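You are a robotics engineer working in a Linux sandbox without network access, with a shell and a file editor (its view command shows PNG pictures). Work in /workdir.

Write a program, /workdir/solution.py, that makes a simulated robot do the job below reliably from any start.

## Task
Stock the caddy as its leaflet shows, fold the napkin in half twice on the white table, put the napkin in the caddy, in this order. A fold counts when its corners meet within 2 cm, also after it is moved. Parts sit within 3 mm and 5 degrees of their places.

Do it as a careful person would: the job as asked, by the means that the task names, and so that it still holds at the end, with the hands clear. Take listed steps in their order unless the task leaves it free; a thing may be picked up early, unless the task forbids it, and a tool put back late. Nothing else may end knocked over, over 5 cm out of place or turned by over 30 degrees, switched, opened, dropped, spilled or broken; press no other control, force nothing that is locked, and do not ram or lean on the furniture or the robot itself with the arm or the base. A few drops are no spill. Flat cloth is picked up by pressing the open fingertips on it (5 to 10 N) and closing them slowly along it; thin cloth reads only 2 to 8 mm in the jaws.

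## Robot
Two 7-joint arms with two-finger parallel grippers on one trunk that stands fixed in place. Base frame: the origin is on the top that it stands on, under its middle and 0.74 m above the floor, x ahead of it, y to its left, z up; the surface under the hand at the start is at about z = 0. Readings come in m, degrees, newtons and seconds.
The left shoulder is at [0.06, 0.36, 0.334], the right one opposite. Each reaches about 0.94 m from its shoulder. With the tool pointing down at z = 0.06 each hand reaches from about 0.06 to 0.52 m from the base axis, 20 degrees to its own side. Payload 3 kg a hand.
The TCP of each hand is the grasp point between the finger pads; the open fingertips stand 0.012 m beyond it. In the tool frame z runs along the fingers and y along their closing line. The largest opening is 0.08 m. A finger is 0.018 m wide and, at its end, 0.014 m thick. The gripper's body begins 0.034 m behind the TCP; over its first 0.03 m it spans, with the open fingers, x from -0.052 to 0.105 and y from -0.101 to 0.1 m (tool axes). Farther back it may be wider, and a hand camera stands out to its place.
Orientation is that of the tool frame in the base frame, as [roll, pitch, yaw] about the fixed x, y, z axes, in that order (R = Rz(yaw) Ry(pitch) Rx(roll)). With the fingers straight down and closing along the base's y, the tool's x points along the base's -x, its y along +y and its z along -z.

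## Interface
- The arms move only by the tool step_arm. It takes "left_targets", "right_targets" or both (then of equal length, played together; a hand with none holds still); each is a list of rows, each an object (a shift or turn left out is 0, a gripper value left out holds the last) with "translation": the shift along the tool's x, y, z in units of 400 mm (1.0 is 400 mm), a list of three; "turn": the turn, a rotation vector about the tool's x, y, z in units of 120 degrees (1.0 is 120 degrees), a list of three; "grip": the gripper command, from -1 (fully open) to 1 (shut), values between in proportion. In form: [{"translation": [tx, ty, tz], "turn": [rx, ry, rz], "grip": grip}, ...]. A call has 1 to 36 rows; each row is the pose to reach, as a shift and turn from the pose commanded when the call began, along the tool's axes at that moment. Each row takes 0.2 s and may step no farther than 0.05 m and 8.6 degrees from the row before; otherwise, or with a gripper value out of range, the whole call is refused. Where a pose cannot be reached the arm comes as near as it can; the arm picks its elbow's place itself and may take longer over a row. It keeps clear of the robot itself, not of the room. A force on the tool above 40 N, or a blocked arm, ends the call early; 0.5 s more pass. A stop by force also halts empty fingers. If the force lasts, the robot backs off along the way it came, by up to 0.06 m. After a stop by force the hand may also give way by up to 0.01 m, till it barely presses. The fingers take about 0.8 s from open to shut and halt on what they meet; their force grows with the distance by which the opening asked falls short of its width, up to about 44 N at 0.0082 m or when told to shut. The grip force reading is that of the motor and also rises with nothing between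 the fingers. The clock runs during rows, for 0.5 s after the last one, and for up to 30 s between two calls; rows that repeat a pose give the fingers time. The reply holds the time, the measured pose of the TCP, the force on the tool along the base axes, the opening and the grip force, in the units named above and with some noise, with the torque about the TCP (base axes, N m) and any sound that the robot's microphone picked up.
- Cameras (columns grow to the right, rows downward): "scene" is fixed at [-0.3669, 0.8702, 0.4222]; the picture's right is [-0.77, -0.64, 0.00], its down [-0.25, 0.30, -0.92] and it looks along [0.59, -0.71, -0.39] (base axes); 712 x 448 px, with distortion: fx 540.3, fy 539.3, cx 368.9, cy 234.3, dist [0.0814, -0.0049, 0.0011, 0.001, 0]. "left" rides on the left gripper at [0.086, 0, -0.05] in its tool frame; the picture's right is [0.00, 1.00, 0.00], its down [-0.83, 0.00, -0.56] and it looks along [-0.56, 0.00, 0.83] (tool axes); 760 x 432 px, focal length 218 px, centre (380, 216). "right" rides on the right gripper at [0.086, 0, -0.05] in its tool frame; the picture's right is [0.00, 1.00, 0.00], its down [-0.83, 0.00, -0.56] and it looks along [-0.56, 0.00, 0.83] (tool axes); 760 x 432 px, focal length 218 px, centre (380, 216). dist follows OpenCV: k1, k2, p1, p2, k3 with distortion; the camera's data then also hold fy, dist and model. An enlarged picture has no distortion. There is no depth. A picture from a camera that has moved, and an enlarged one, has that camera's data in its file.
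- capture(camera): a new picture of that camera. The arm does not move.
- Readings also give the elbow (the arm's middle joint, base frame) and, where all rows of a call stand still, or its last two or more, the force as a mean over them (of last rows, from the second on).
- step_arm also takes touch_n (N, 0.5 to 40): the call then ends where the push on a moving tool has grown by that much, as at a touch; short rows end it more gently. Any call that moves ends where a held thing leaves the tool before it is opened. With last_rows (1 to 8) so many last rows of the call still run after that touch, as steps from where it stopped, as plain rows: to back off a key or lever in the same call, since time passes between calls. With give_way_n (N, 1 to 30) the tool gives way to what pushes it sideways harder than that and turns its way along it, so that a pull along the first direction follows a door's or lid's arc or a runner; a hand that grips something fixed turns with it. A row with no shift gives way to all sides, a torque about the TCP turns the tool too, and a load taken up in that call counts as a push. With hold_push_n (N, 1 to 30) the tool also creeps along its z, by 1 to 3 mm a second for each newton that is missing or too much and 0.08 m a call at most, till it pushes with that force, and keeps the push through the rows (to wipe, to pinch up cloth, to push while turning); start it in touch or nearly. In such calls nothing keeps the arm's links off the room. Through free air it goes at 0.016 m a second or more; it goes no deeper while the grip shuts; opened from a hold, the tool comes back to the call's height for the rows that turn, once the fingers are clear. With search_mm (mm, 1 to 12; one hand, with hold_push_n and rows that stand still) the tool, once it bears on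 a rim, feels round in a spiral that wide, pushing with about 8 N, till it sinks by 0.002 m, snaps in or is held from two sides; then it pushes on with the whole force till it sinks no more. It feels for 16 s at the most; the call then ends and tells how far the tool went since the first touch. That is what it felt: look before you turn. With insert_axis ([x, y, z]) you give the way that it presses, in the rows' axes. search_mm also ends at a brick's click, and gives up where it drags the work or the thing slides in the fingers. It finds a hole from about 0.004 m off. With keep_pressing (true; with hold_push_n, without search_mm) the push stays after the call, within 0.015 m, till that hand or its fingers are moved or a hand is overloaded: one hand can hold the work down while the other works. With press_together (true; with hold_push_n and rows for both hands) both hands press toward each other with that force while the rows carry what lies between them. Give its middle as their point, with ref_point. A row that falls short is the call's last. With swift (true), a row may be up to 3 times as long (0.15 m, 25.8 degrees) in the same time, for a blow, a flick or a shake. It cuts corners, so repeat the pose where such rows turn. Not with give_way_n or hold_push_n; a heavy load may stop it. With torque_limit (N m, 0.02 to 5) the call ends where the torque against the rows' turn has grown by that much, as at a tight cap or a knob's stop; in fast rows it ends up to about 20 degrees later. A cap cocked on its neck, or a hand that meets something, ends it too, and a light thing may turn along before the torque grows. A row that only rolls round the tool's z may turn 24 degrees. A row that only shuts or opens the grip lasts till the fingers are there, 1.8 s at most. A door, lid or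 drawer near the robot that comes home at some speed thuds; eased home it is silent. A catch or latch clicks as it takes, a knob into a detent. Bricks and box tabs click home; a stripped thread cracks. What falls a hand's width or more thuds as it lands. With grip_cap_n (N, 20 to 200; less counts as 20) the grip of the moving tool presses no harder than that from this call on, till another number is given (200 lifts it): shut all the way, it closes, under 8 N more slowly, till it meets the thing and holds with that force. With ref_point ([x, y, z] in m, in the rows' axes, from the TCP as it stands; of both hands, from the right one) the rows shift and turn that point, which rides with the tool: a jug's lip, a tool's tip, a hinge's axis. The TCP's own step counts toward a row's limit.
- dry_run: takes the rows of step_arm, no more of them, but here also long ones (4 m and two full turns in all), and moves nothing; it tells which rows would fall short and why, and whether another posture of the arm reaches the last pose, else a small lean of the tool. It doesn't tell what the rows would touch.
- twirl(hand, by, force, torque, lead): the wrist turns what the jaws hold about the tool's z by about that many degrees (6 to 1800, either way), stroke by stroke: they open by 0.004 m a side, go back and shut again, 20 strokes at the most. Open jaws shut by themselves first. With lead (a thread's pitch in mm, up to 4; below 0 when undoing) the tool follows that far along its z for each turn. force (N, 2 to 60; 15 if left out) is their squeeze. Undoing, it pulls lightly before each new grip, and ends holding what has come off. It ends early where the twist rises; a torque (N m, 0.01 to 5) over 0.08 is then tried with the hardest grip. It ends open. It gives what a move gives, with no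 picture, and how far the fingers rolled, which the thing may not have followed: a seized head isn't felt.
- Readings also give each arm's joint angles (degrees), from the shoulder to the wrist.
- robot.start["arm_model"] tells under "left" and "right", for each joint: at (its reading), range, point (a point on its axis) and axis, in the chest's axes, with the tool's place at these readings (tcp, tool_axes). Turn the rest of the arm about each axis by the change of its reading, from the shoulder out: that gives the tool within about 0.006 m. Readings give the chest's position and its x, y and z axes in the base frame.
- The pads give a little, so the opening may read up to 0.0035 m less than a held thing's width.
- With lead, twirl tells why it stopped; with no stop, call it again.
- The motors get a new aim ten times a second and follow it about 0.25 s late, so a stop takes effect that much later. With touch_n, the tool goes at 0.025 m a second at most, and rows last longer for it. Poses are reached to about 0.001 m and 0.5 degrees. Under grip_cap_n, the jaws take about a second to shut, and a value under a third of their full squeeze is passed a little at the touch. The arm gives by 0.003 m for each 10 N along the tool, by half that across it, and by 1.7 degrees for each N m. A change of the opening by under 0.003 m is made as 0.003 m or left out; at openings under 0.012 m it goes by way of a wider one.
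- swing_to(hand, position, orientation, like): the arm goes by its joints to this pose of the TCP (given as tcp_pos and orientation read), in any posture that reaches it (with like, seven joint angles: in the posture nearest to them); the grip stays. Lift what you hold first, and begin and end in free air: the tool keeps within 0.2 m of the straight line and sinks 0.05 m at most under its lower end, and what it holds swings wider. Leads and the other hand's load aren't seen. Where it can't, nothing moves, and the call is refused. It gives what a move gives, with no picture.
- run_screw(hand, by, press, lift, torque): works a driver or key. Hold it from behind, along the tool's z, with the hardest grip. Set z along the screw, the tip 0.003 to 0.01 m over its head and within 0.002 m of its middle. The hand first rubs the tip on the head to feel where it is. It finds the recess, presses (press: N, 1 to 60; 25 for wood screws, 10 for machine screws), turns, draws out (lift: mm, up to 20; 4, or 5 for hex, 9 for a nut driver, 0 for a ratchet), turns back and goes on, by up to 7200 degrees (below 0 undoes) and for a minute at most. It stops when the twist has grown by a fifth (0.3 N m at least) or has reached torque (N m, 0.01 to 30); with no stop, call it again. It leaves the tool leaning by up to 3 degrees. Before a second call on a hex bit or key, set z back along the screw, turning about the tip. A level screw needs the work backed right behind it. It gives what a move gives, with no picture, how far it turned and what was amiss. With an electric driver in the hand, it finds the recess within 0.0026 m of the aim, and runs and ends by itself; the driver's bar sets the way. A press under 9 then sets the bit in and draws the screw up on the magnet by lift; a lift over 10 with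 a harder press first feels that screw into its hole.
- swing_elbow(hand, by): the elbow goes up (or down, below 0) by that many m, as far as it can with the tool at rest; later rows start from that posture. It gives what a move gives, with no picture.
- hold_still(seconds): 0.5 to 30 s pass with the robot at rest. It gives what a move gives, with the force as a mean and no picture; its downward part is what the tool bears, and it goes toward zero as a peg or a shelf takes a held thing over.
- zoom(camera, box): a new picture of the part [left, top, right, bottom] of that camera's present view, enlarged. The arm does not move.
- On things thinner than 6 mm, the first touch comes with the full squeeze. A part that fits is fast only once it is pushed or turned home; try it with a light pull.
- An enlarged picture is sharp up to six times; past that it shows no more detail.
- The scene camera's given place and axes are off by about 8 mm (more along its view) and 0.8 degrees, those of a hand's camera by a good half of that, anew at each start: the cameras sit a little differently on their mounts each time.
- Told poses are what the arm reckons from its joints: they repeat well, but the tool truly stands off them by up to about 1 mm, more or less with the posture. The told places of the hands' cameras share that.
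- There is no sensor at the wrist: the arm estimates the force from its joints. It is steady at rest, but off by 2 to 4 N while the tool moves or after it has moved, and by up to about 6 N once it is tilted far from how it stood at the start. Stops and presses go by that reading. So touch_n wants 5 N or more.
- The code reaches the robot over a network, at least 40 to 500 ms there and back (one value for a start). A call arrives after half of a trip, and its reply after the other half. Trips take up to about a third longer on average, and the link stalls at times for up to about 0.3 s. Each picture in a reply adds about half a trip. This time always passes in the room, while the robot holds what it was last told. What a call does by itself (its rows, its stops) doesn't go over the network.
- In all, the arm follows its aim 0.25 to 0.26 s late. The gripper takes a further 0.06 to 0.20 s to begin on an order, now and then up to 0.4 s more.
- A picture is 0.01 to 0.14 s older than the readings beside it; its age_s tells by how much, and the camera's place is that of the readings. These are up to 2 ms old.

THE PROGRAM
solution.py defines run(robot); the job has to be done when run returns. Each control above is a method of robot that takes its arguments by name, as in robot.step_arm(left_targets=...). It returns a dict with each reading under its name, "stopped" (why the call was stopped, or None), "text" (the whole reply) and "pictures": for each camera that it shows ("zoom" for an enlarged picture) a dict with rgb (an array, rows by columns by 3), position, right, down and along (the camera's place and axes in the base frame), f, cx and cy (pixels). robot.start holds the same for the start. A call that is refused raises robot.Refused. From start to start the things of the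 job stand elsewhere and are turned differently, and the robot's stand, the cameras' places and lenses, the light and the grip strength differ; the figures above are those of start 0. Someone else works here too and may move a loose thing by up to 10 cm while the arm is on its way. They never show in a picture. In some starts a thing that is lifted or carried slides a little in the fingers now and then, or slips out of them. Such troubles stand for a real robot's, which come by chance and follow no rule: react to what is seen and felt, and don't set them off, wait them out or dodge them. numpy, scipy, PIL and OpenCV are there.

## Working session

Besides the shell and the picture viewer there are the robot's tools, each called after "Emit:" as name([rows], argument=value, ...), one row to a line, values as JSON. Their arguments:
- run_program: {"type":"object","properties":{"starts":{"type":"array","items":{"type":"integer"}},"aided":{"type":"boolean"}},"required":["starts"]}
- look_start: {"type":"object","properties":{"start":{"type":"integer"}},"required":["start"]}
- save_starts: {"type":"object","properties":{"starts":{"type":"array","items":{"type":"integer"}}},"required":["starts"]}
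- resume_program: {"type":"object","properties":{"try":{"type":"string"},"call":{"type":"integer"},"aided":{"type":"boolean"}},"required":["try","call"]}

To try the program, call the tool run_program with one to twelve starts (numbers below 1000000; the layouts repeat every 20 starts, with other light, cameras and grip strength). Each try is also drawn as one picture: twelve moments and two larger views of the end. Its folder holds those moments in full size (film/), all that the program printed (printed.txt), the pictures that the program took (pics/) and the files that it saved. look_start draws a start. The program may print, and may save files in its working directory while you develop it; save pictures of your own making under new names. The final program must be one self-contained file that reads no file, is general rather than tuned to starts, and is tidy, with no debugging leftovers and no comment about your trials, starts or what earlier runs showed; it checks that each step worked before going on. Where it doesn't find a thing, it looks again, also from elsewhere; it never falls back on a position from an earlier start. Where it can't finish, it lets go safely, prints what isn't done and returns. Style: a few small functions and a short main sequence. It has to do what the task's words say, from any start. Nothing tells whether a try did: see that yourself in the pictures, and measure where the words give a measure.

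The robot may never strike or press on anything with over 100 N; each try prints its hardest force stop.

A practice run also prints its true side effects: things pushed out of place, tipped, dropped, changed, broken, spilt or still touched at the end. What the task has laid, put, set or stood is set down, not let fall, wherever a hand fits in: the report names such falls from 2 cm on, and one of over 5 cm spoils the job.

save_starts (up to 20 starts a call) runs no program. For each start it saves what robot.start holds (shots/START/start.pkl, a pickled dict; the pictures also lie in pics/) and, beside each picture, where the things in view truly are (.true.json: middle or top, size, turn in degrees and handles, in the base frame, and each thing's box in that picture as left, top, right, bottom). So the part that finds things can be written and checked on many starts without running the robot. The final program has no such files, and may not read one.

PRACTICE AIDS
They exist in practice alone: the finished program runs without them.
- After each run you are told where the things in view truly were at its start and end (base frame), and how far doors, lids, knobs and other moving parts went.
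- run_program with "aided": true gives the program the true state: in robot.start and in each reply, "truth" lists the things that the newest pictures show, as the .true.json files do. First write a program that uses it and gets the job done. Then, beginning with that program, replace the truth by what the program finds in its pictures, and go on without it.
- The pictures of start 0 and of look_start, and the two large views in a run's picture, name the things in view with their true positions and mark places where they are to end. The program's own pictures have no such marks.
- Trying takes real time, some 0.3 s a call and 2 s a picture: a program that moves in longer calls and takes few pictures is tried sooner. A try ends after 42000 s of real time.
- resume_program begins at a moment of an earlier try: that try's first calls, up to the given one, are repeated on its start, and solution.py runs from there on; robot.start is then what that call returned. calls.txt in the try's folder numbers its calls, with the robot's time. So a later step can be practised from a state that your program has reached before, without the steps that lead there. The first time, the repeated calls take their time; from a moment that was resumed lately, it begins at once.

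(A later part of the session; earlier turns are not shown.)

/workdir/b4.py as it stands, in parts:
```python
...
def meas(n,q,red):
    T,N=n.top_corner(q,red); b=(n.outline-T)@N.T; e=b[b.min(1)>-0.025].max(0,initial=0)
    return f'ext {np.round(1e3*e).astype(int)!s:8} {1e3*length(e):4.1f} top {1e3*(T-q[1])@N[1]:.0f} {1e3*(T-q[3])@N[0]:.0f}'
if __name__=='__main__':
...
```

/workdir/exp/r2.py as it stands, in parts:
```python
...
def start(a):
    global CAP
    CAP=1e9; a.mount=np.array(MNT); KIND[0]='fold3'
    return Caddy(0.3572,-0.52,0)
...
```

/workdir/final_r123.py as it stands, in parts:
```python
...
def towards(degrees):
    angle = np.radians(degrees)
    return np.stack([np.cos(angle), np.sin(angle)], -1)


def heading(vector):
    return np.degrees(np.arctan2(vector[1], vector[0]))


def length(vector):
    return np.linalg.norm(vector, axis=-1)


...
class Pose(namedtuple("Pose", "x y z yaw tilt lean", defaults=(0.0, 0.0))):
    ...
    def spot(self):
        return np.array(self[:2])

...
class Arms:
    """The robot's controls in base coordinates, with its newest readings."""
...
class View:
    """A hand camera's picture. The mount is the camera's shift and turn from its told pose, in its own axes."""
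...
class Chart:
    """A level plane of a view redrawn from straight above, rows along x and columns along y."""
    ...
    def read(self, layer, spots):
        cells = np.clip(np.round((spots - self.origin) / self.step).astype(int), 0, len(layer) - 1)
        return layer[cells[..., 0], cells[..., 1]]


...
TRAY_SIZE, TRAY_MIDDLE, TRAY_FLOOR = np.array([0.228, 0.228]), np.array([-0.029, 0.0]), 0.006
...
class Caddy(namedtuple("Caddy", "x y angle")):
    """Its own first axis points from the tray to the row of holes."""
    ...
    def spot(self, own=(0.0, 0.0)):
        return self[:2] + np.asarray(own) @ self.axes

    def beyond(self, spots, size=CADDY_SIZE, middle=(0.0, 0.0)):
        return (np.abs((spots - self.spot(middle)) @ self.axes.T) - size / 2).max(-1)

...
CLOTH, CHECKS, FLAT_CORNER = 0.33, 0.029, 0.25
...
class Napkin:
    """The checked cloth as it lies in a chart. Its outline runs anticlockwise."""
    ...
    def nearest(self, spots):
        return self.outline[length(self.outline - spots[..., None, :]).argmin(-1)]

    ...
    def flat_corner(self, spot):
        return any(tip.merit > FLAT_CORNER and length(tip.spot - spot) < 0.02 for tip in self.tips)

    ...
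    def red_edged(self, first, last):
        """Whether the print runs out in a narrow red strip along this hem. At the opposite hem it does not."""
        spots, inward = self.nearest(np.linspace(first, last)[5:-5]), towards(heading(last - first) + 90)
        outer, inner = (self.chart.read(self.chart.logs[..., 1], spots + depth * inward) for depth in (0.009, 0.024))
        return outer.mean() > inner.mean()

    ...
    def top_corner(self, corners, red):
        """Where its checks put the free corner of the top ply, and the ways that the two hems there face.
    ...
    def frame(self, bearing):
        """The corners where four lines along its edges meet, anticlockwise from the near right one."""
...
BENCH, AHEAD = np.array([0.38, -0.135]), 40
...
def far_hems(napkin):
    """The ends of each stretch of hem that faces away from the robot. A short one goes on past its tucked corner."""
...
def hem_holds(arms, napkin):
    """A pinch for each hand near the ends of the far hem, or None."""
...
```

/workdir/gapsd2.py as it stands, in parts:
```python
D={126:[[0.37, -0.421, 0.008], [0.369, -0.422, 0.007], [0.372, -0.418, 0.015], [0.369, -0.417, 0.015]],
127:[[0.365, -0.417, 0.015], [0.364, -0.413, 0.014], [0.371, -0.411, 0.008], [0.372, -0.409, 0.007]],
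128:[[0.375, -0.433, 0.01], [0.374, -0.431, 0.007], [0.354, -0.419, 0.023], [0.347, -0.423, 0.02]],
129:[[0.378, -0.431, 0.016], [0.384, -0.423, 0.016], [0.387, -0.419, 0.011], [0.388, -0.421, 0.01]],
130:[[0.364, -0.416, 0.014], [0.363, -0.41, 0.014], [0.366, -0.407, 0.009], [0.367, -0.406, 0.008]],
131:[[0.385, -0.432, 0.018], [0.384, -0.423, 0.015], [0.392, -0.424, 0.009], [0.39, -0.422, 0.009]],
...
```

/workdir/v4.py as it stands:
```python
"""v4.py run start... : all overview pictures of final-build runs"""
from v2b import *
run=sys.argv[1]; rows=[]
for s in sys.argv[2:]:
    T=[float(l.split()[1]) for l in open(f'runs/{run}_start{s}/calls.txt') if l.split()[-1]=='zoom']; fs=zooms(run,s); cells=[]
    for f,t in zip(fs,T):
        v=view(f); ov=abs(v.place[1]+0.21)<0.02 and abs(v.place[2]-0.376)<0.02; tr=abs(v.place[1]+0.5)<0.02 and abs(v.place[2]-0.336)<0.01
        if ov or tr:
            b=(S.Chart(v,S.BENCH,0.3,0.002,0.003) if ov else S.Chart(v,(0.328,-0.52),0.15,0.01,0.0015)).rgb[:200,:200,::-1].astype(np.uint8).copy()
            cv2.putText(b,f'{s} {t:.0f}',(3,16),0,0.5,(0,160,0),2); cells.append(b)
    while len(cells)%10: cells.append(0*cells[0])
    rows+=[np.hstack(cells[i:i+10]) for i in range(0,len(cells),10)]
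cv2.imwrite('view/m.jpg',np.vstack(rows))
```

View /workdir/view/m.jpg

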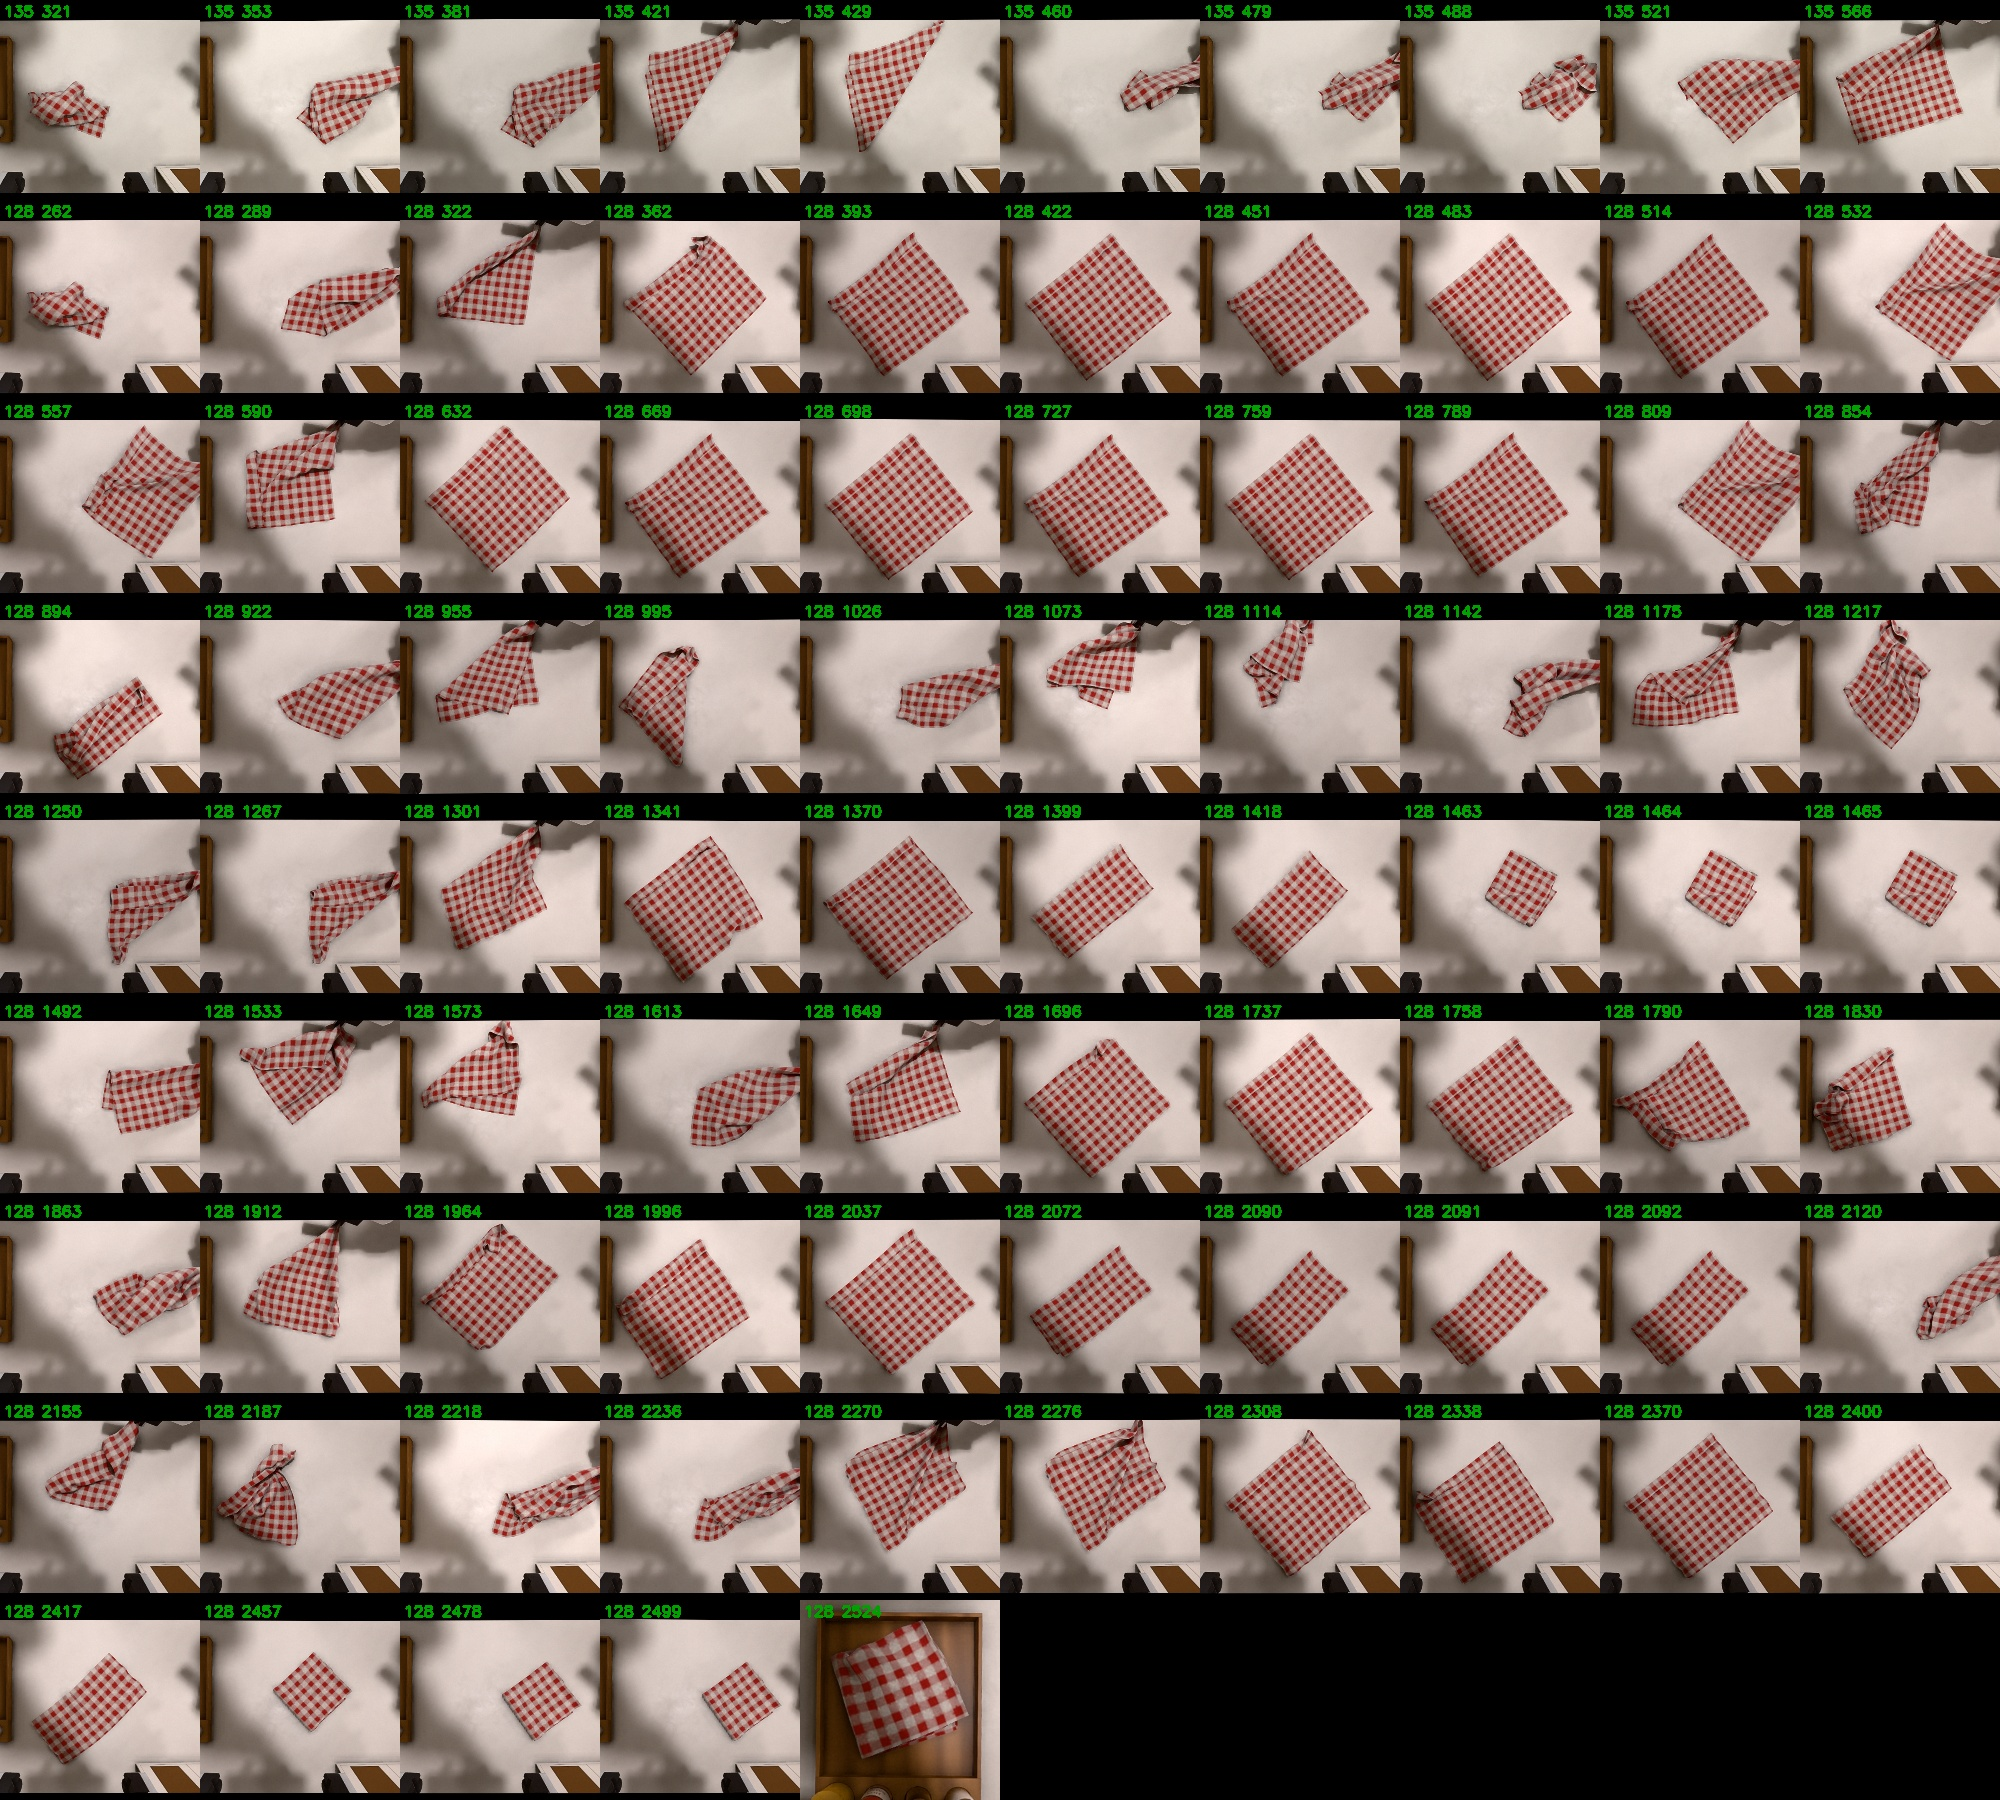

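```bash
cd /workdir && cat > c1.py <<'EOF'
import sys,glob,json,cv2,numpy as np,os,types
S=types.ModuleType('S'); exec(''.join(l for f in sorted(glob.glob('src/[0-9]*.py')) for l in open(f) if '#DEBUG' not in l),S.__dict__)
globals().update({k:v for k,v in S.__dict__.items() if not k.startswith('__')})
def view(f):
    j=json.load(open(f[:-3]+'json')); j['rgb']=cv2.imread(f)[...,::-1]
    return View(j,np.zeros(6))
def story(run,s):
    T=[(int(l.split()[0]),float(l.split()[1])) for l in open(f'runs/{run}_start{s}/calls.txt') if l.split()[-1]=='zoom']
    fs=sorted(glob.glob(f'runs/{run}_start{s}/pics/*_zoom.png'),key=lambda f:int(os.path.basename(f).split('_')[0]))
    out=[]
    for f,(c,t) in zip(fs,T):
        j=json.load(open(f[:-3]+'json')); p=j['position']
        if abs(p[1]+0.21)<0.02 and abs(p[2]-0.376)<0.02: out.append(('b',c,t,f))
        elif abs(p[1]+0.5)<0.02 and abs(p[2]-0.336)<0.01: out.append(('t',c,t,f))
    return out
caddy=Caddy(0.3572,-0.52,0)
def tray(f):
    middle = caddy.spot(TRAY_MIDDLE)
    chart = Chart(view(f), middle, 0.2, TRAY_FLOOR + 0.004, 0.002)
    return Napkin(chart, caddy.beyond(chart.grid, np.array([0.16, 0.34]), (0.172, 0)) > 0, 0.18)
def bench_(f): return Napkin(Chart(view(f), BENCH, 0.3, 0.002))
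def desc(n,b=AHEAD):
    q=n.frame(b); sides=length(np.roll(q,-1,0)-q)
    st=[*length(n.nearest(q)-q),max(abs(cv2.pointPolygonTest(np.float32(q),p,True)) for p in n.outline)]
    return q,f'sides {np.round(1e3*sides).astype(int)} strays {np.round(1e3*np.array(st)).astype(int)}'
def redv(n,first,last):
    spots, inward = n.nearest(np.linspace(first, last)[5:-5]), towards(heading(last - first) + 90)
    outer, inner = (n.chart.read(n.chart.logs[..., 1], spots + depth * inward) for depth in (0.009, 0.024))
    return outer.mean()-inner.mean()
if __name__=='__main__':
  for s in sys.argv[2:]:
    for k,c,t,f in story(sys.argv[1],s):
        if k=='b':
            try: n=bench_(f)
            except Trouble: continue
            if n.area>0.8*CLOTH**2:
                q,d=desc(n); print(s,c,t,d,'red',[round(float(redv(n,q[i],q[(i+1)%4])),2) for i in range(4)])
EOF
python3 c1.py 123 128 126 137; python3 v4.py 123 126 137
```

```text
128 231 362.3 sides [290 328 261 326] strays [ 6  1  5  8 24] red [0.66, 0.75, -0.67, 0.26]
128 246 393.1 sides [270 327 288 325] strays [ 1  0  5  4 11] red [0.62, -0.72, -0.67, -0.67]
128 261 422.2 sides [297 331 296 329] strays [2 5 3 1 5] red [0.69, 0.75, -0.69, 0.21]
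128 276 450.9 sides [269 334 288 322] strays [ 1  2  5  7 12] red [0.63, -0.73, -0.67, -0.62]
128 291 483.0 sides [297 332 297 329] strays [1 5 3 2 5] red [0.68, 0.73, -0.68, 0.38]
128 306 513.7 sides [270 335 291 326] strays [ 0  3  4  6 14] red [0.68, -0.74, -0.73, -0.62]
128 361 632.0 sides [295 327 293 330] strays [3 5 2 5 6] red [0.64, 0.71, -0.7, 0.19]
128 378 669.1 sides [269 333 288 325] strays [ 1  2  2  6 10] red [0.66, -0.74, -0.7, -0.39]
128 393 697.8 sides [295 330 298 334] strays [2 5 1 3 6] red [0.65, 0.72, -0.7, 0.28]
128 408 727.0 sides [268 336 289 323] strays [ 1  3  3  6 11] red [0.71, -0.77, -0.7, -0.44]
128 423 758.9 sides [297 332 299 333] strays [1 4 2 4 5] red [0.65, 0.73, -0.7, 0.31]
128 438 789.4 sides [270 336 290 326] strays [ 1  3  4  5 11] red [0.73, -0.72, -0.71, -0.53]
128 673 1340.6 sides [298 314 292 331] strays [ 1  3  4  5 17] red [-0.97, -0.58, 0.71, -0.31]
128 688 1370.2 sides [294 332 296 328] strays [3 1 3 1 6] red [-1.02, 0.74, 0.67, 0.11]
128 829 1696.4 sides [306 327 279 330] strays [ 3  5  1 13  9] red [0.62, -0.75, -0.7, -0.59]
128 846 1736.9 sides [289 334 300 331] strays [ 1 11  6  1  9] red [0.62, 0.64, -0.68, 0.23]
128 858 1758.0 sides [273 327 289 335] strays [ 2 10  5  0  9] red [0.64, 0.66, -0.69, 0.24]
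128 958 1995.7 sides [263 333 278 330] strays [7 4 7 1 9] red [0.62, 0.79, -0.76, -0.24]
128 975 2037.4 sides [293 332 294 334] strays [1 3 0 1 9] red [0.61, -0.71, -0.65, -0.65]
128 1104 2307.9 sides [297 325 287 331] strays [ 1  7  5  1 12] red [-1.05, 0.78, 0.78, -0.07]
128 1119 2337.8 sides [284 334 292 329] strays [ 3  4  5  4 28] red [-0.84, -0.8, 0.68, -0.31]
128 1134 2369.9 sides [295 332 296 334] strays [2 6 5 2 5] red [-1.04, 0.78, 0.77, 0.09]
126 242 394.3 sides [291 290 279 328] strays [ 1  2 18  9 21] red [0.59, -0.6, 0.17, -0.51]
126 615 1209.5 sides [279 325 272 328] strays [ 1  8  5  3 10] red [-0.92, 0.67, 0.52, 0.14]
126 630 1240.5 sides [287 328 290 327] strays [1 2 7 1 7] red [-0.89, -0.69, 0.65, -0.45]
126 645 1272.0 sides [282 328 276 327] strays [ 1  4  1  1 10] red [-0.94, 0.68, 0.53, 0.23]
137 231 366.2 sides [291 330 259 331] strays [19  1  5 17 17] red [0.72, 0.71, -0.68, -0.47]
137 246 395.5 sides [279 328 271 340] strays [ 9  1  1  2 11] red [0.59, -0.68, -0.62, 0.79]
137 261 424.3 sides [294 339 302 335] strays [ 2 10  3  2 13] red [0.64, 0.64, -0.64, 0.15]
137 273 450.5 sides [277 332 288 338] strays [ 1 17  4  4 15] red [0.57, 0.51, -0.64, 0.15]
137 297 501.0 sides [345 328 276 252] strays [ 3 25 40  3 35] red [-0.32, -0.37, -0.36, 0.63]
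137 345 622.8 sides [289 325 302 341] strays [3 7 2 5 8] red [0.57, 0.72, -0.66, 0.12]
137 360 654.6 sides [298 338 301 335] strays [1 3 4 0 5] red [0.67, -0.69, -0.63, -0.56]
137 636 1263.2 sides [280 333 281 309] strays [9 7 4 1 9] red [-0.8, -0.7, 0.53, -0.57]
137 651 1299.6 sides [294 334 301 334] strays [2 4 2 1 6] red [-0.91, 0.66, 0.63, 0.14]
```

View /workdir/view/m.jpg

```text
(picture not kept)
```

```bash
cd /workdir && cat > c2.py <<'EOF'
from c1 import *
def meas(n,q,red):
    T,N=n.top_corner(q,red); b=(n.outline-T)@N.T; e=b[b.min(1)>-0.025].max(0,initial=0)
    return T,f'ext {np.round(1e3*e).astype(int)!s:8} {1e3*length(e):4.1f} top {1e3*(T-q[1])@N[1]:.0f} {1e3*(T-q[3])@N[0]:.0f}'
def cell(f,k,red=None,reach=0.13,tag=''):
    n=tray(f) if k=='t' else bench_(f); q,d=desc(n,0 if k=='t' else AHEAD)
    ch=Chart(view(f),n.middle,reach,0.01 if k=='t' else 0.002,reach/245); im=ch.rgb[:490,:490,::-1].astype(np.uint8).copy()
    P=lambda p:tuple(map(int,((p-ch.origin)/ch.step)[::-1]))
    for c in q: cv2.circle(im,P(c),2,(255,0,0),-1)
    if red is not None:
        T,m=meas(n,q,red); d+=' '+m; cv2.circle(im,P(T),4,(0,255,0),1)
    cv2.putText(im,tag,(3,18),0,0.6,(0,160,0),2); print(tag,d); return im
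def sheet(ims,w=4):
    while len(ims)%w: ims.append(0*ims[0])
    cv2.imwrite('view/m.jpg',np.vstack([np.hstack(ims[i:i+w]) for i in range(0,len(ims),w)]))
if __name__=='__main__':
    st={round(t):(k,f) for k,c,t,f in story('123',128)}; ims=[]
    for t,red,r in [(422,None,.25),(451,None,.25),(1418,None,.2),(1463,False,.14),(2072,None,.2),(2090,None,.2),(2370,None,.25),(2400,None,.2),(2417,None,.2),(2457,False,.13),(2478,False,.13),(2524,False,.13)]:
        k,f=st[t]; ims.append(cell(f,k,red,r,str(t)))
    sheet(ims)
EOF
python3 c2.py
```

```text
422 sides [297 331 296 329] strays [2 5 3 1 5]
451 sides [269 334 288 322] strays [ 1  2  5  7 12]
1418 sides [164 334 167 332] strays [4 5 5 2 6]
1463 sides [170 176 186 164] strays [ 7  7 26  1 23] ext [0 0]     0.0 top 181 167
2072 sides [160 346 165 335] strays [ 2 15  3  3 11]
2090 sides [163 346 164 329] strays [ 1 16  4  5 12]
2370 sides [295 332 296 334] strays [2 6 5 2 5]
2400 sides [165 334 164 339] strays [2 7 3 1 5]
2417 sides [166 337 165 317] strays [ 1 15  8  2 11]
2457 sides [169 173 168 163] strays [1 5 7 0 6] ext [0 1]     0.6 top 173 166
2478 sides [168 176 170 164] strays [1 6 7 1 6] ext [0 3]     3.0 top 174 167
2524 sides [157 173 179 144] strays [ 1  6 20  1 13] ext [7 0]     6.9 top 176 164
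```

View /workdir/view/m.jpg

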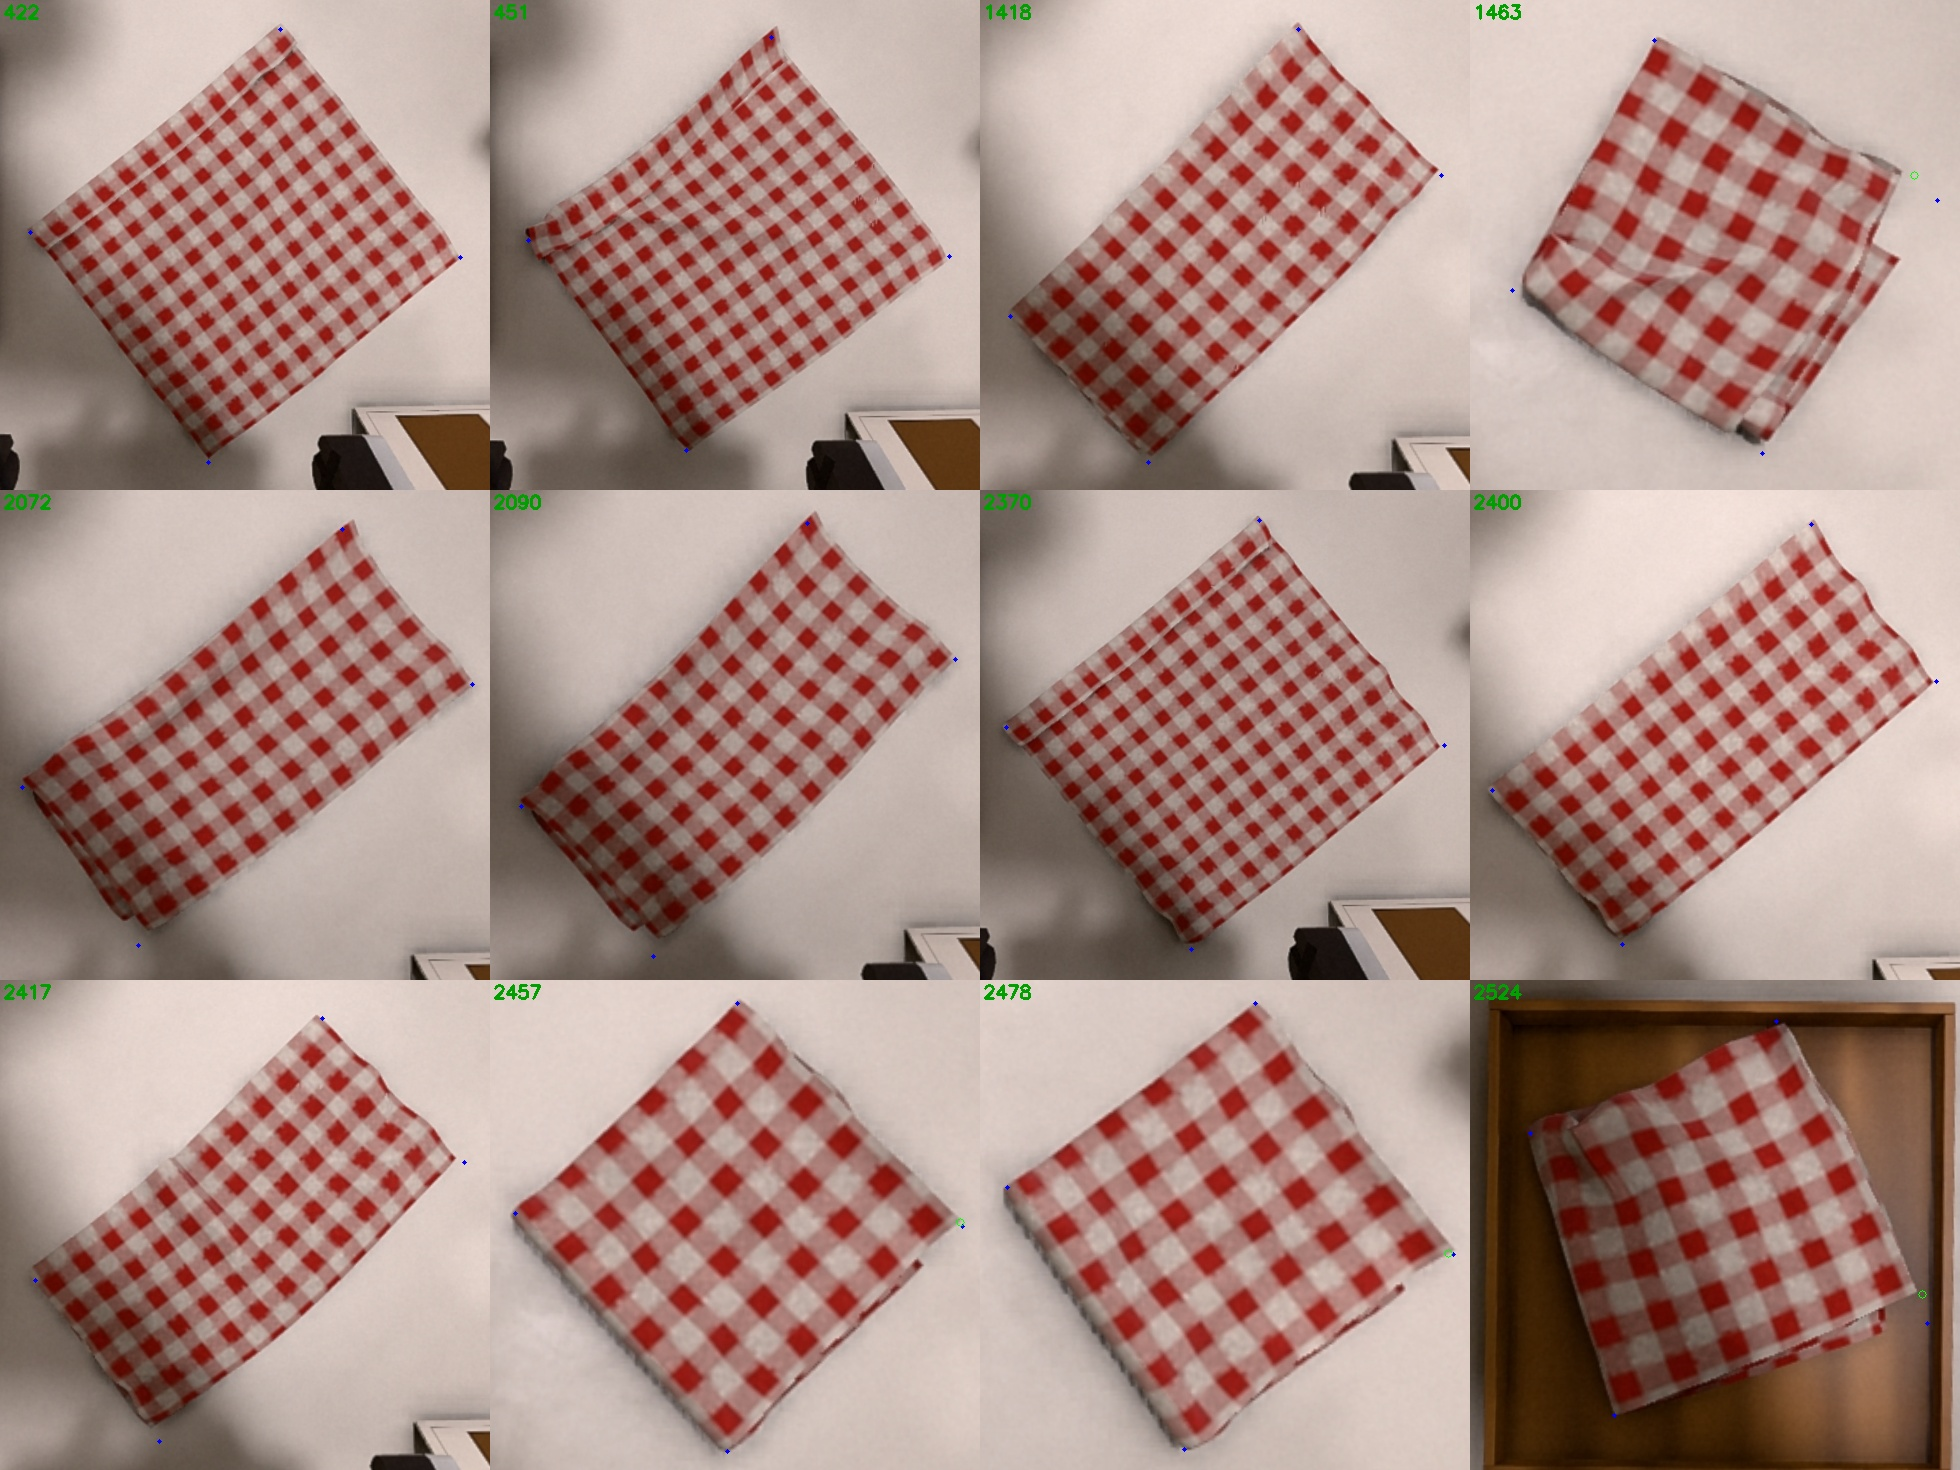

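```bash
cd /workdir && cat > c3.py <<'EOF'
from c1 import *
import pickle
from gapsd2 import D
from scipy.spatial.distance import pdist
def meas(n,q,red):
    T,N=n.top_corner(q,red); b=(n.outline-T)@N.T
    es=[1e3*length(b[b.min(1)>-w].max(0,initial=0)) for w in (0.025,0.04,0.05)]
    st=1e3*length(n.nearest(q[2])-q[2]); sides=1e3*length(np.roll(q,-1,0)-q)
    return f'ext {np.round(es).astype(int)!s:10} top {1e3*(T-q[1])@N[1]:.0f} {1e3*(T-q[3])@N[0]:.0f} st{st:3.0f} {np.round(sides).astype(int)}'
for s in D:
    sto=story('123',s); ft=sto[-1][3]; pre=sto[-3][3]; flat=sto[-7][3]; strip=sto[-5][3]
    n=bench_(flat); q=n.frame(AHEAD); red=not n.red_edged(*q[1:3])
    n=bench_(strip); q,d=desc(n)
    a=bench_(pre); b=tray(ft)
    print(s,int(red),d,'| pre',meas(a,a.frame(AHEAD),red),'| tray',meas(b,b.frame(0),red),'TRUE %.0f'%(1e3*pdist(D[s]).max()))
for d in pickle.load(open('ds.pkl','rb'))[1:]:
    n=bench_(d['flat'][0]); q=n.frame(AHEAD); red=not n.red_edged(*q[1:3])
    a=bench_(d['pre'][0]); b=tray(d['tray'][0])
    print(d['name'][9:].ljust(3),int(red),'| pre',meas(a,a.frame(AHEAD),red),'%.0f'%(1e3*pdist(d['pre'][1]).max()) if d['pre'][1] is not None else '  ','| tray',meas(b,b.frame(0),red),'TRUE %.0f'%(1e3*pdist(d['tray'][1]).max()))
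EOF
python3 c3.py
```

```text
126 0 sides [160 339 166 319] strays [ 0  9 10  1  9] | pre ext [0 0 0]    top 166 173 st  0 [168 160 165 162] | tray ext [0 0 0]    top 170 167 st  3 [155 164 161 147] TRUE 9
127 1 sides [166 332 164 327] strays [2 5 4 2 7] | pre ext [6 6 6]    top 165 167 st  0 [165 169 167 169] | tray ext [5 5 5]    top 158 159 st  4 [159 158 160 156] TRUE 13
128 0 sides [166 337 165 317] strays [ 1 15  8  2 11] | pre ext [3 4 4]    top 174 167 st  7 [168 176 170 164] | tray ext [ 7 11 11] top 176 164 st 20 [157 173 179 144] TRUE 31
129 1 sides [157 320 158 313] strays [3 6 3 2 7] | pre ext [3 3 3]    top 165 166 st  2 [158 163 166 165] | tray ext [3 3 3]    top 151 148 st  3 [145 151 150 148] TRUE 16
130 1 sides [168 336 166 333] strays [1 5 1 3 7] | pre ext [7 7 7]    top 168 180 st  1 [168 170 179 174] | tray ext [11 11 11] top 158 169 st  4 [164 163 170 161] TRUE 12
131 1 sides [168 331 160 327] strays [2 9 0 3 9] | pre ext [6 6 6]    top 163 167 st  1 [169 168 166 170] | tray ext [5 5 5]    top 157 160 st  8 [154 161 161 151] TRUE 14
132 1 sides [171 340 166 336] strays [2 8 3 2 7] | pre ext [6 6 6]    top 169 174 st  5 [170 173 171 175] | tray ext [4 5 5]    top 159 166 st  6 [167 161 167 163] TRUE 13
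133 1 sides [170 340 168 335] strays [2 4 5 3 9] | pre ext [9 9 9]    top 163 175 st  1 [169 170 175 173] | tray ext [8 8 8]    top 159 161 st  4 [161 166 162 159] TRUE 17
134 1 sides [164 335 164 330] strays [2 4 1 3 9] | pre ext [4 5 6]    top 168 180 st  5 [168 174 177 172] | tray ext [4 5 5]    top 158 171 st  8 [158 164 173 152] TRUE 11
136 1 sides [166 331 161 325] strays [1 6 5 3 8] | pre ext [7 7 7]    top 163 175 st  1 [167 168 172 167] | tray ext [5 6 6]    top 157 164 st  4 [157 162 163 153] TRUE 14
137 0 sides [162 342 169 328] strays [0 7 6 3 9] | pre ext [6 6 7]    top 177 172 st  6 [171 183 171 169] | tray ext [6 6 6]    top 165 171 st  2 [147 168 173 153] TRUE 16
79  0 | pre ext [0 0 1]    top 167 169 st  2 [164 166 163 161] 14 | tray ext [4 5 6]    top 160 173 st  3 [146 164 168 159] TRUE 15
80  0 | pre ext [6 6 7]    top 171 163 st  3 [171 169 167 163] 15 | tray ext [33 33 33] top 137 167 st  3 [158 158 173 167] TRUE 17
82  1 | pre ext [2 2 2]    top 165 171 st  4 [161 164 168 170] 13 | tray ext [9 9 9]    top 159 162 st  4 [162 165 163 153] TRUE 18
83  0 | pre ext [4 4 4]    top 171 168 st  3 [173 171 169 170] 14 | tray ext [7 8 9]    top 165 169 st  3 [163 170 173 165] TRUE 14
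84  1 | pre ext [1 2 2]    top 167 174 st  1 [163 167 172 168] 17 | tray ext [0 2 3]    top 159 164 st  7 [157 158 166 154] TRUE 16
86  1 | pre ext [7 7 7]    top 163 171 st  4 [162 170 169 169] 21 | tray ext [8 8 8]    top 159 162 st  5 [158 165 164 155] TRUE 18
88  1 | pre ext [4 4 4]    top 167 169 st  2 [162 169 167 173] 18 | tray ext [5 5 5]    top 161 158 st  3 [162 162 160 154] TRUE 16
101 1 | pre ext [2 2 3]    top 166 177 st  1 [167 166 174 169] 20 | tray ext [0 1 1]    top 166 174 st  5 [159 166 173 165] TRUE 18
91  1 | pre ext [15 16 21] top 151 163 st  1 [159 164 167 161] 137 | tray ext [27 29 29] top 161 145 st  3 [155 175 161 162] TRUE 137
92  1 | pre ext [5 7 7]    top 170 165 st  1 [164 171 170 175] 12 | tray ext [7 7 7]    top 158 163 st  5 [161 163 165 153] TRUE 11
93  1 | pre ext [3 3 5]    top 167 174 st  3 [162 170 172 171] 13 | tray ext [3 4 4]    top 158 161 st  5 [159 159 163 149] TRUE 12
94  0 | pre ext [2 2 2]    top 167 173 st  1 [169 165 170 163] 19 | tray ext [0 0 0]    top 176 169 st  1 [145 171 167 140] TRUE 18
95  0 | pre ext [2 2 2]    top 170 164 st  1 [166 168 165 163] 13 | tray ext [5 7 7]    top 161 166 st  5 [155 165 169 162] TRUE 14
96  0 | pre ext [4 4 4]    top 174 169 st  1 [167 175 172 171] 15 | tray ext [9 9 9]    top 164 167 st  1 [158 169 171 164] TRUE 18
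99  1 | pre ext [26 26 26] top 150 173 st  2 [168 169 173 171] 25 | tray ext [0 0 0]    top 173 163 st 11 [159 175 169 161] TRUE 31
102 0 | pre ext [1 1 2]    top 166 170 st  1 [166 165 165 167] 12 | tray ext [5 6 7]    top 163 168 st  4 [156 166 166 164] TRUE 14
103 1 | pre ext [5 5 5]    top 166 173 st  2 [171 168 174 173] 14 | tray ext [6 7 7]    top 160 168 st  5 [165 168 168 154] TRUE 18
104 1 | pre ext [6 6 6]    top 168 172 st  0 [169 171 172 174] 14 | tray ext [3 3 4]    top 159 166 st  6 [164 160 165 155] TRUE 15
105 1 | pre ext [2 2 4]    top 168 171 st  0 [170 168 170 170] 14 | tray ext [5 6 6]    top 162 161 st  2 [160 163 163 154] TRUE 19
106 1 | pre ext [0 0 1]    top 178 169 st  1 [168 175 165 176] 29 | tray ext [1 1 2]    top 175 158 st  5 [163 176 157 163] TRUE 27
108 1 | pre ext [3 4 5]    top 169 173 st  1 [166 172 171 172] 15 | tray ext [5 5 5]    top 157 170 st 10 [162 163 170 157] TRUE 16
110 1 | pre ext [8 8 8]    top 163 170 st  1 [167 169 169 169] 16 | tray ext [8 8 8]    top 157 167 st  7 [165 163 167 158] TRUE 11
111 0 | pre ext [3 3 3]    top 167 166 st  1 [171 168 164 170] 16 | tray ext [15 17 18] top 160 164 st  3 [160 170 174 167] TRUE 20
112 1 | pre ext [13 13 13] top 164 166 st  1 [171 176 164 168] 14 | tray ext [9 9 9]    top 157 168 st  7 [165 165 169 160] TRUE 13
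113 1 | pre ext [9 9 9]    top 165 169 st  2 [166 169 171 173] 16 | tray ext [8 8 8]    top 156 158 st  3 [164 160 159 159] TRUE 16
114 1 | pre ext [10 10 10] top 164 180 st  2 [170 169 175 178]    | tray ext [8 8 8]    top 157 175 st  6 [164 164 173 158] TRUE 14
115 1 | pre ext [18 18 18] top 157 162 st 10 [162 165 172 167]    | tray ext [ 6 12 12] top 181 165 st 23 [142 182 180 144] TRUE 33
116 1 | pre ext [5 5 5]    top 165 174 st  1 [165 167 172 169]    | tray ext [5 5 5]    top 156 166 st  6 [161 160 165 154] TRUE 12
117 1 | pre ext [6 6 6]    top 167 170 st  2 [165 172 171 172]    | tray ext [7 8 8]    top 159 160 st  4 [156 161 166 157] TRUE 15
118 1 | pre ext [4 4 4]    top 170 173 st  3 [170 173 174 170]    | tray ext [2 4 4]    top 158 164 st  9 [164 160 165 156] TRUE 22
119 1 | pre ext [12 12 13] top 165 178 st  2 [168 174 176 177]    | tray ext [5 5 6]    top 163 172 st  4 [166 167 170 155] TRUE 10
120 1 | pre ext [7 8 8]    top 171 168 st  5 [168 177 170 169]    | tray ext [4 8 8]    top 161 161 st  5 [159 162 165 165] TRUE 17
121 1 | pre ext [2 2 4]    top 168 174 st  0 [165 170 170 173]    | tray ext [7 9 9]    top 159 159 st  4 [163 162 160 155] TRUE 16
122 1 | pre ext [6 8 8]    top 165 175 st  7 [171 173 172 171]    | tray ext [13 14 15] top 146 167 st 13 [155 163 168 144] TRUE 23
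123 1 | pre ext [5 6 6]    top 164 156 st  3 [164 167 160 160]    | tray ext [2 2 3]    top 154 157 st  6 [158 155 156 151] TRUE 16
124 0 | pre ext [2 2 2]    top 173 170 st  2 [171 173 166 166]    | tray ext [18 19 21] top 165 160 st  0 [161 172 173 170] TRUE 24
125 1 | pre ext [7 7 7]    top 162 170 st  1 [166 168 169 170]    | tray ext [4 4 4]    top 159 165 st  6 [164 162 166 158] TRUE 8
```

```bash
cd /workdir && cat > c4.py <<'EOF'
from c1 import *
import pickle
st=pickle.load(open('shots/8/start.pkl','rb'))
class R: start=st
arms=Arms(R)
for s,ts in ((128,(393,422,451,483,632,698)),(137,(424,450)),(126,(394,425,457,489))):
  for k,c,t,f in story('123',s):
    if round(t) in ts:
        n=bench_(f); print(s,t,[(np.round(tp.spot,3).tolist(),round(float(tp.merit),2)) for tp in n.tips])
        for r,l in far_hems(n): print('   hem',r.round(3),l.round(3),n.flat_corner(r),n.flat_corner(l))
        g=hem_holds(arms,n); print('   ',g and {h:np.round(p,3).tolist() for h,p in g.items()})
EOF
python3 c4.py; grep -h "shape \[[0-9]*, 3[0-9][0-9], 1[5-7]" runs/1{09,12,16}_start*/printed.txt | awk 'NR%2==0' | head -50
```

```text
128 393.1 [([0.176, -0.095], 0.24), ([0.417, 0.07], 0.37), ([0.608, -0.185], 0.32), ([0.383, -0.353], 0.21), ([0.412, -0.341], -0.21)]
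   hem [ 0.608 -0.185] [0.417 0.07 ] True True
    {'right': [0.57, -0.192, 0.0, -53.166, 0.0, 0.0], 'left': [0.396, 0.035, 0.0, -53.166, 0.0, 0.0]}
128 422.2 [([0.388, -0.361], 0.16), ([0.182, -0.107], 0.2), ([0.621, -0.178], 0.29), ([0.418, 0.078], 0.3)]
   hem [ 0.621 -0.178] [0.418 0.078] True True
    {'right': [0.585, -0.186, 0.0, -51.587, 0.0, 0.0], 'left': [0.401, 0.045, 0.0, -51.587, 0.0, 0.0]}
128 450.9 [([0.177, -0.101], 0.21), ([0.41, 0.072], 0.33), ([0.608, -0.188], 0.26), ([0.386, -0.356], 0.21), ([0.414, -0.345], -0.22)]
   hem [ 0.608 -0.189] [0.41  0.072] True True
    {'right': [0.57, -0.197, 0.0, -52.815, 0.0, 0.0], 'left': [0.396, 0.038, 0.0, -52.815, 0.0, 0.0]}
128 483.0 [([0.391, -0.361], 0.17), ([0.622, -0.176], 0.31), ([0.182, -0.111], 0.19), ([0.415, 0.078], 0.29)]
   hem [ 0.622 -0.176] [0.415 0.078] True True
    {'right': [0.587, -0.184, 0.0, -50.821, 0.0, 0.0], 'left': [0.4, 0.045, 0.0, -50.821, 0.0, 0.0]}
128 632.0 [([0.381, -0.363], 0.28), ([0.596, -0.161], 0.35), ([0.373, 0.073], 0.29), ([0.158, -0.124], 0.08)]
   hem [ 0.596 -0.161] [0.373 0.073] True True
    {'right': [0.56, -0.173, 0.0, -46.379, 0.0, 0.0], 'left': [0.36, 0.04, 0.0, -46.379, 1.584, 0.0]}
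128 697.8 [([0.393, -0.362], 0.21), ([0.619, -0.172], 0.29), ([0.412, 0.082], 0.31), ([0.181, -0.107], 0.16)]
   hem [ 0.619 -0.172] [0.414 0.082] True True
    {'right': [0.583, -0.181, 0.0, -51.093, 0.0, 0.0], 'left': [0.399, 0.049, 0.0, -51.093, 0.0, 0.0]}
137 424.3 [([0.613, -0.173], 0.33), ([0.392, -0.356], 0.2), ([0.177, -0.106], 0.19), ([0.408, 0.093], 0.3)]
   hem [ 0.613 -0.174] [0.406 0.094] True True
    {'right': [0.575, -0.182, 0.0, -52.318, 0.0, 0.0], 'left': [0.39, 0.061, 0.0, -52.318, 0.0, 0.0]}
137 450.5 [([0.401, -0.345], 0.21), ([0.19, -0.091], 0.16), ([0.412, 0.094], 0.05), ([0.598, -0.171], 0.16)]
   hem [ 0.599 -0.169] [0.412 0.094] False False
    {'right': [0.549, -0.148, 0.0, -54.586, 0.0, 0.0], 'left': [0.413, 0.038, 0.0, -54.586, 0.0, 0.0]}
126 394.3 [([0.344, 0.052], 0.09), ([0.592, -0.148], 0.36), ([0.384, -0.352], 0.31), ([0.17, -0.128], 0.04)]
   hem [ 0.592 -0.15 ] [0.353 0.054] True False
    {'right': [0.557, -0.162, 0.0, -40.483, 0.0, 0.0], 'left': [0.368, 0.005, 0.0, -40.483, 0.0, 0.0]}
126 425.4 [([0.56, -0.137], 0.35), ([0.385, -0.353], 0.32), ([0.278, 0.015], 0.14), ([0.167, -0.133], -0.09)]
   hem [ 0.56  -0.139] [0.281 0.016] True False
    {'right': [0.529, -0.155, 0.0, -29.055, 0.0, 0.0], 'left': [0.304, -0.033, 0.0, -29.055, 0.0, 0.0]}
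126 457.1 [([0.177, -0.103], 0.3), ([0.569, -0.13], 0.36), ([0.386, -0.358], 0.34), ([0.3, 0.018], 0.11), ([0.413, -0.344], 0.06)]
   hem [ 0.569 -0.132] [0.304 0.018] True False
    {'right': [0.527, -0.16, 0.0, -29.511, 0.0, 0.0], 'left': [0.327, -0.028, 0.0, -29.511, 0.0, 0.0]}
126 489.4 [([0.576, -0.178], 0.35), ([0.39, -0.358], 0.33), ([0.32, 0.027], 0.25), ([0.181, -0.129], -0.1)]
   hem [ 0.576 -0.181] [0.33  0.026] True True
    {'right': [0.542, -0.193, 0.0, -40.079, 0.0, 0.0], 'left': [0.318, -0.012, 0.0, -40.079, 0.0, 0.0]}
   shape [162, 334, 163, 325] [1, 7, 4, 3] 6 dg 5
   shape [165, 335, 164, 328] [1, 13, 6, 3] 10 dg -2
   shape [162, 341, 162, 326] [3, 4, 4, 6] 9 dg -2
   shape [168, 338, 165, 330] [2, 11, 4, 2] 8 dg 2
   shape [163, 335, 164, 327] [2, 3, 0, 2] 7 dg -1
   shape [165, 333, 167, 337] [1, 2, 2, 1] 9 dg 0
   shape [167, 331, 166, 337] [0, 3, 0, 0] 9 dg 2
   shape [165, 337, 164, 336] [2, 5, 2, 2] 11 dg -8
   shape [163, 337, 167, 334] [1, 2, 3, 1] 9 dg -1
   shape [162, 334, 162, 331] [2, 3, 2, 1] 4 dg 5
   shape [163, 335, 165, 334] [1, 5, 5, 2] 10 dg 1
   shape [161, 336, 163, 335] [1, 1, 1, 3] 9 dg -2
   shape [162, 337, 165, 336] [1, 7, 1, 1] 5 dg -2
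   shape [165, 331, 163, 335] [3, 5, 4, 3] 5 dg 6
   shape [165, 339, 166, 337] [1, 8, 0, 0] 7 dg 1
   shape [167, 337, 166, 336] [1, 3, 9, 1] 6 dg 1
   shape [163, 342, 165, 334] [1, 7, 5, 3] 10 dg -5
   shape [167, 337, 163, 334] [1, 5, 7, 0] 9 dg 4
   shape [163, 325, 160, 335] [2, 3, 1, 1] 8 dg -1
   shape [166, 331, 166, 338] [1, 3, 3, 1] 7 dg 3
   shape [167, 333, 165, 338] [1, 4, 4, 0] 7 dg 6
   shape [165, 335, 166, 336] [0, 4, 1, 1] 8 dg 5
   shape [165, 335, 166, 336] [2, 3, 3, 1] 8 dg 2
   shape [165, 334, 164, 337] [1, 5, 2, 2] 8 dg 5
   shape [162, 332, 165, 335] [1, 11, 5, 1] 8 dg 2
   shape [166, 333, 166, 338] [0, 3, 3, 1] 8 dg 2
   shape [163, 337, 166, 334] [1, 6, 4, 0] 8 dg -7
   shape [167, 330, 163, 338] [1, 3, 2, 0] 9 dg 6
   shape [164, 333, 164, 335] [1, 4, 0, 2] 9 dg 4
```

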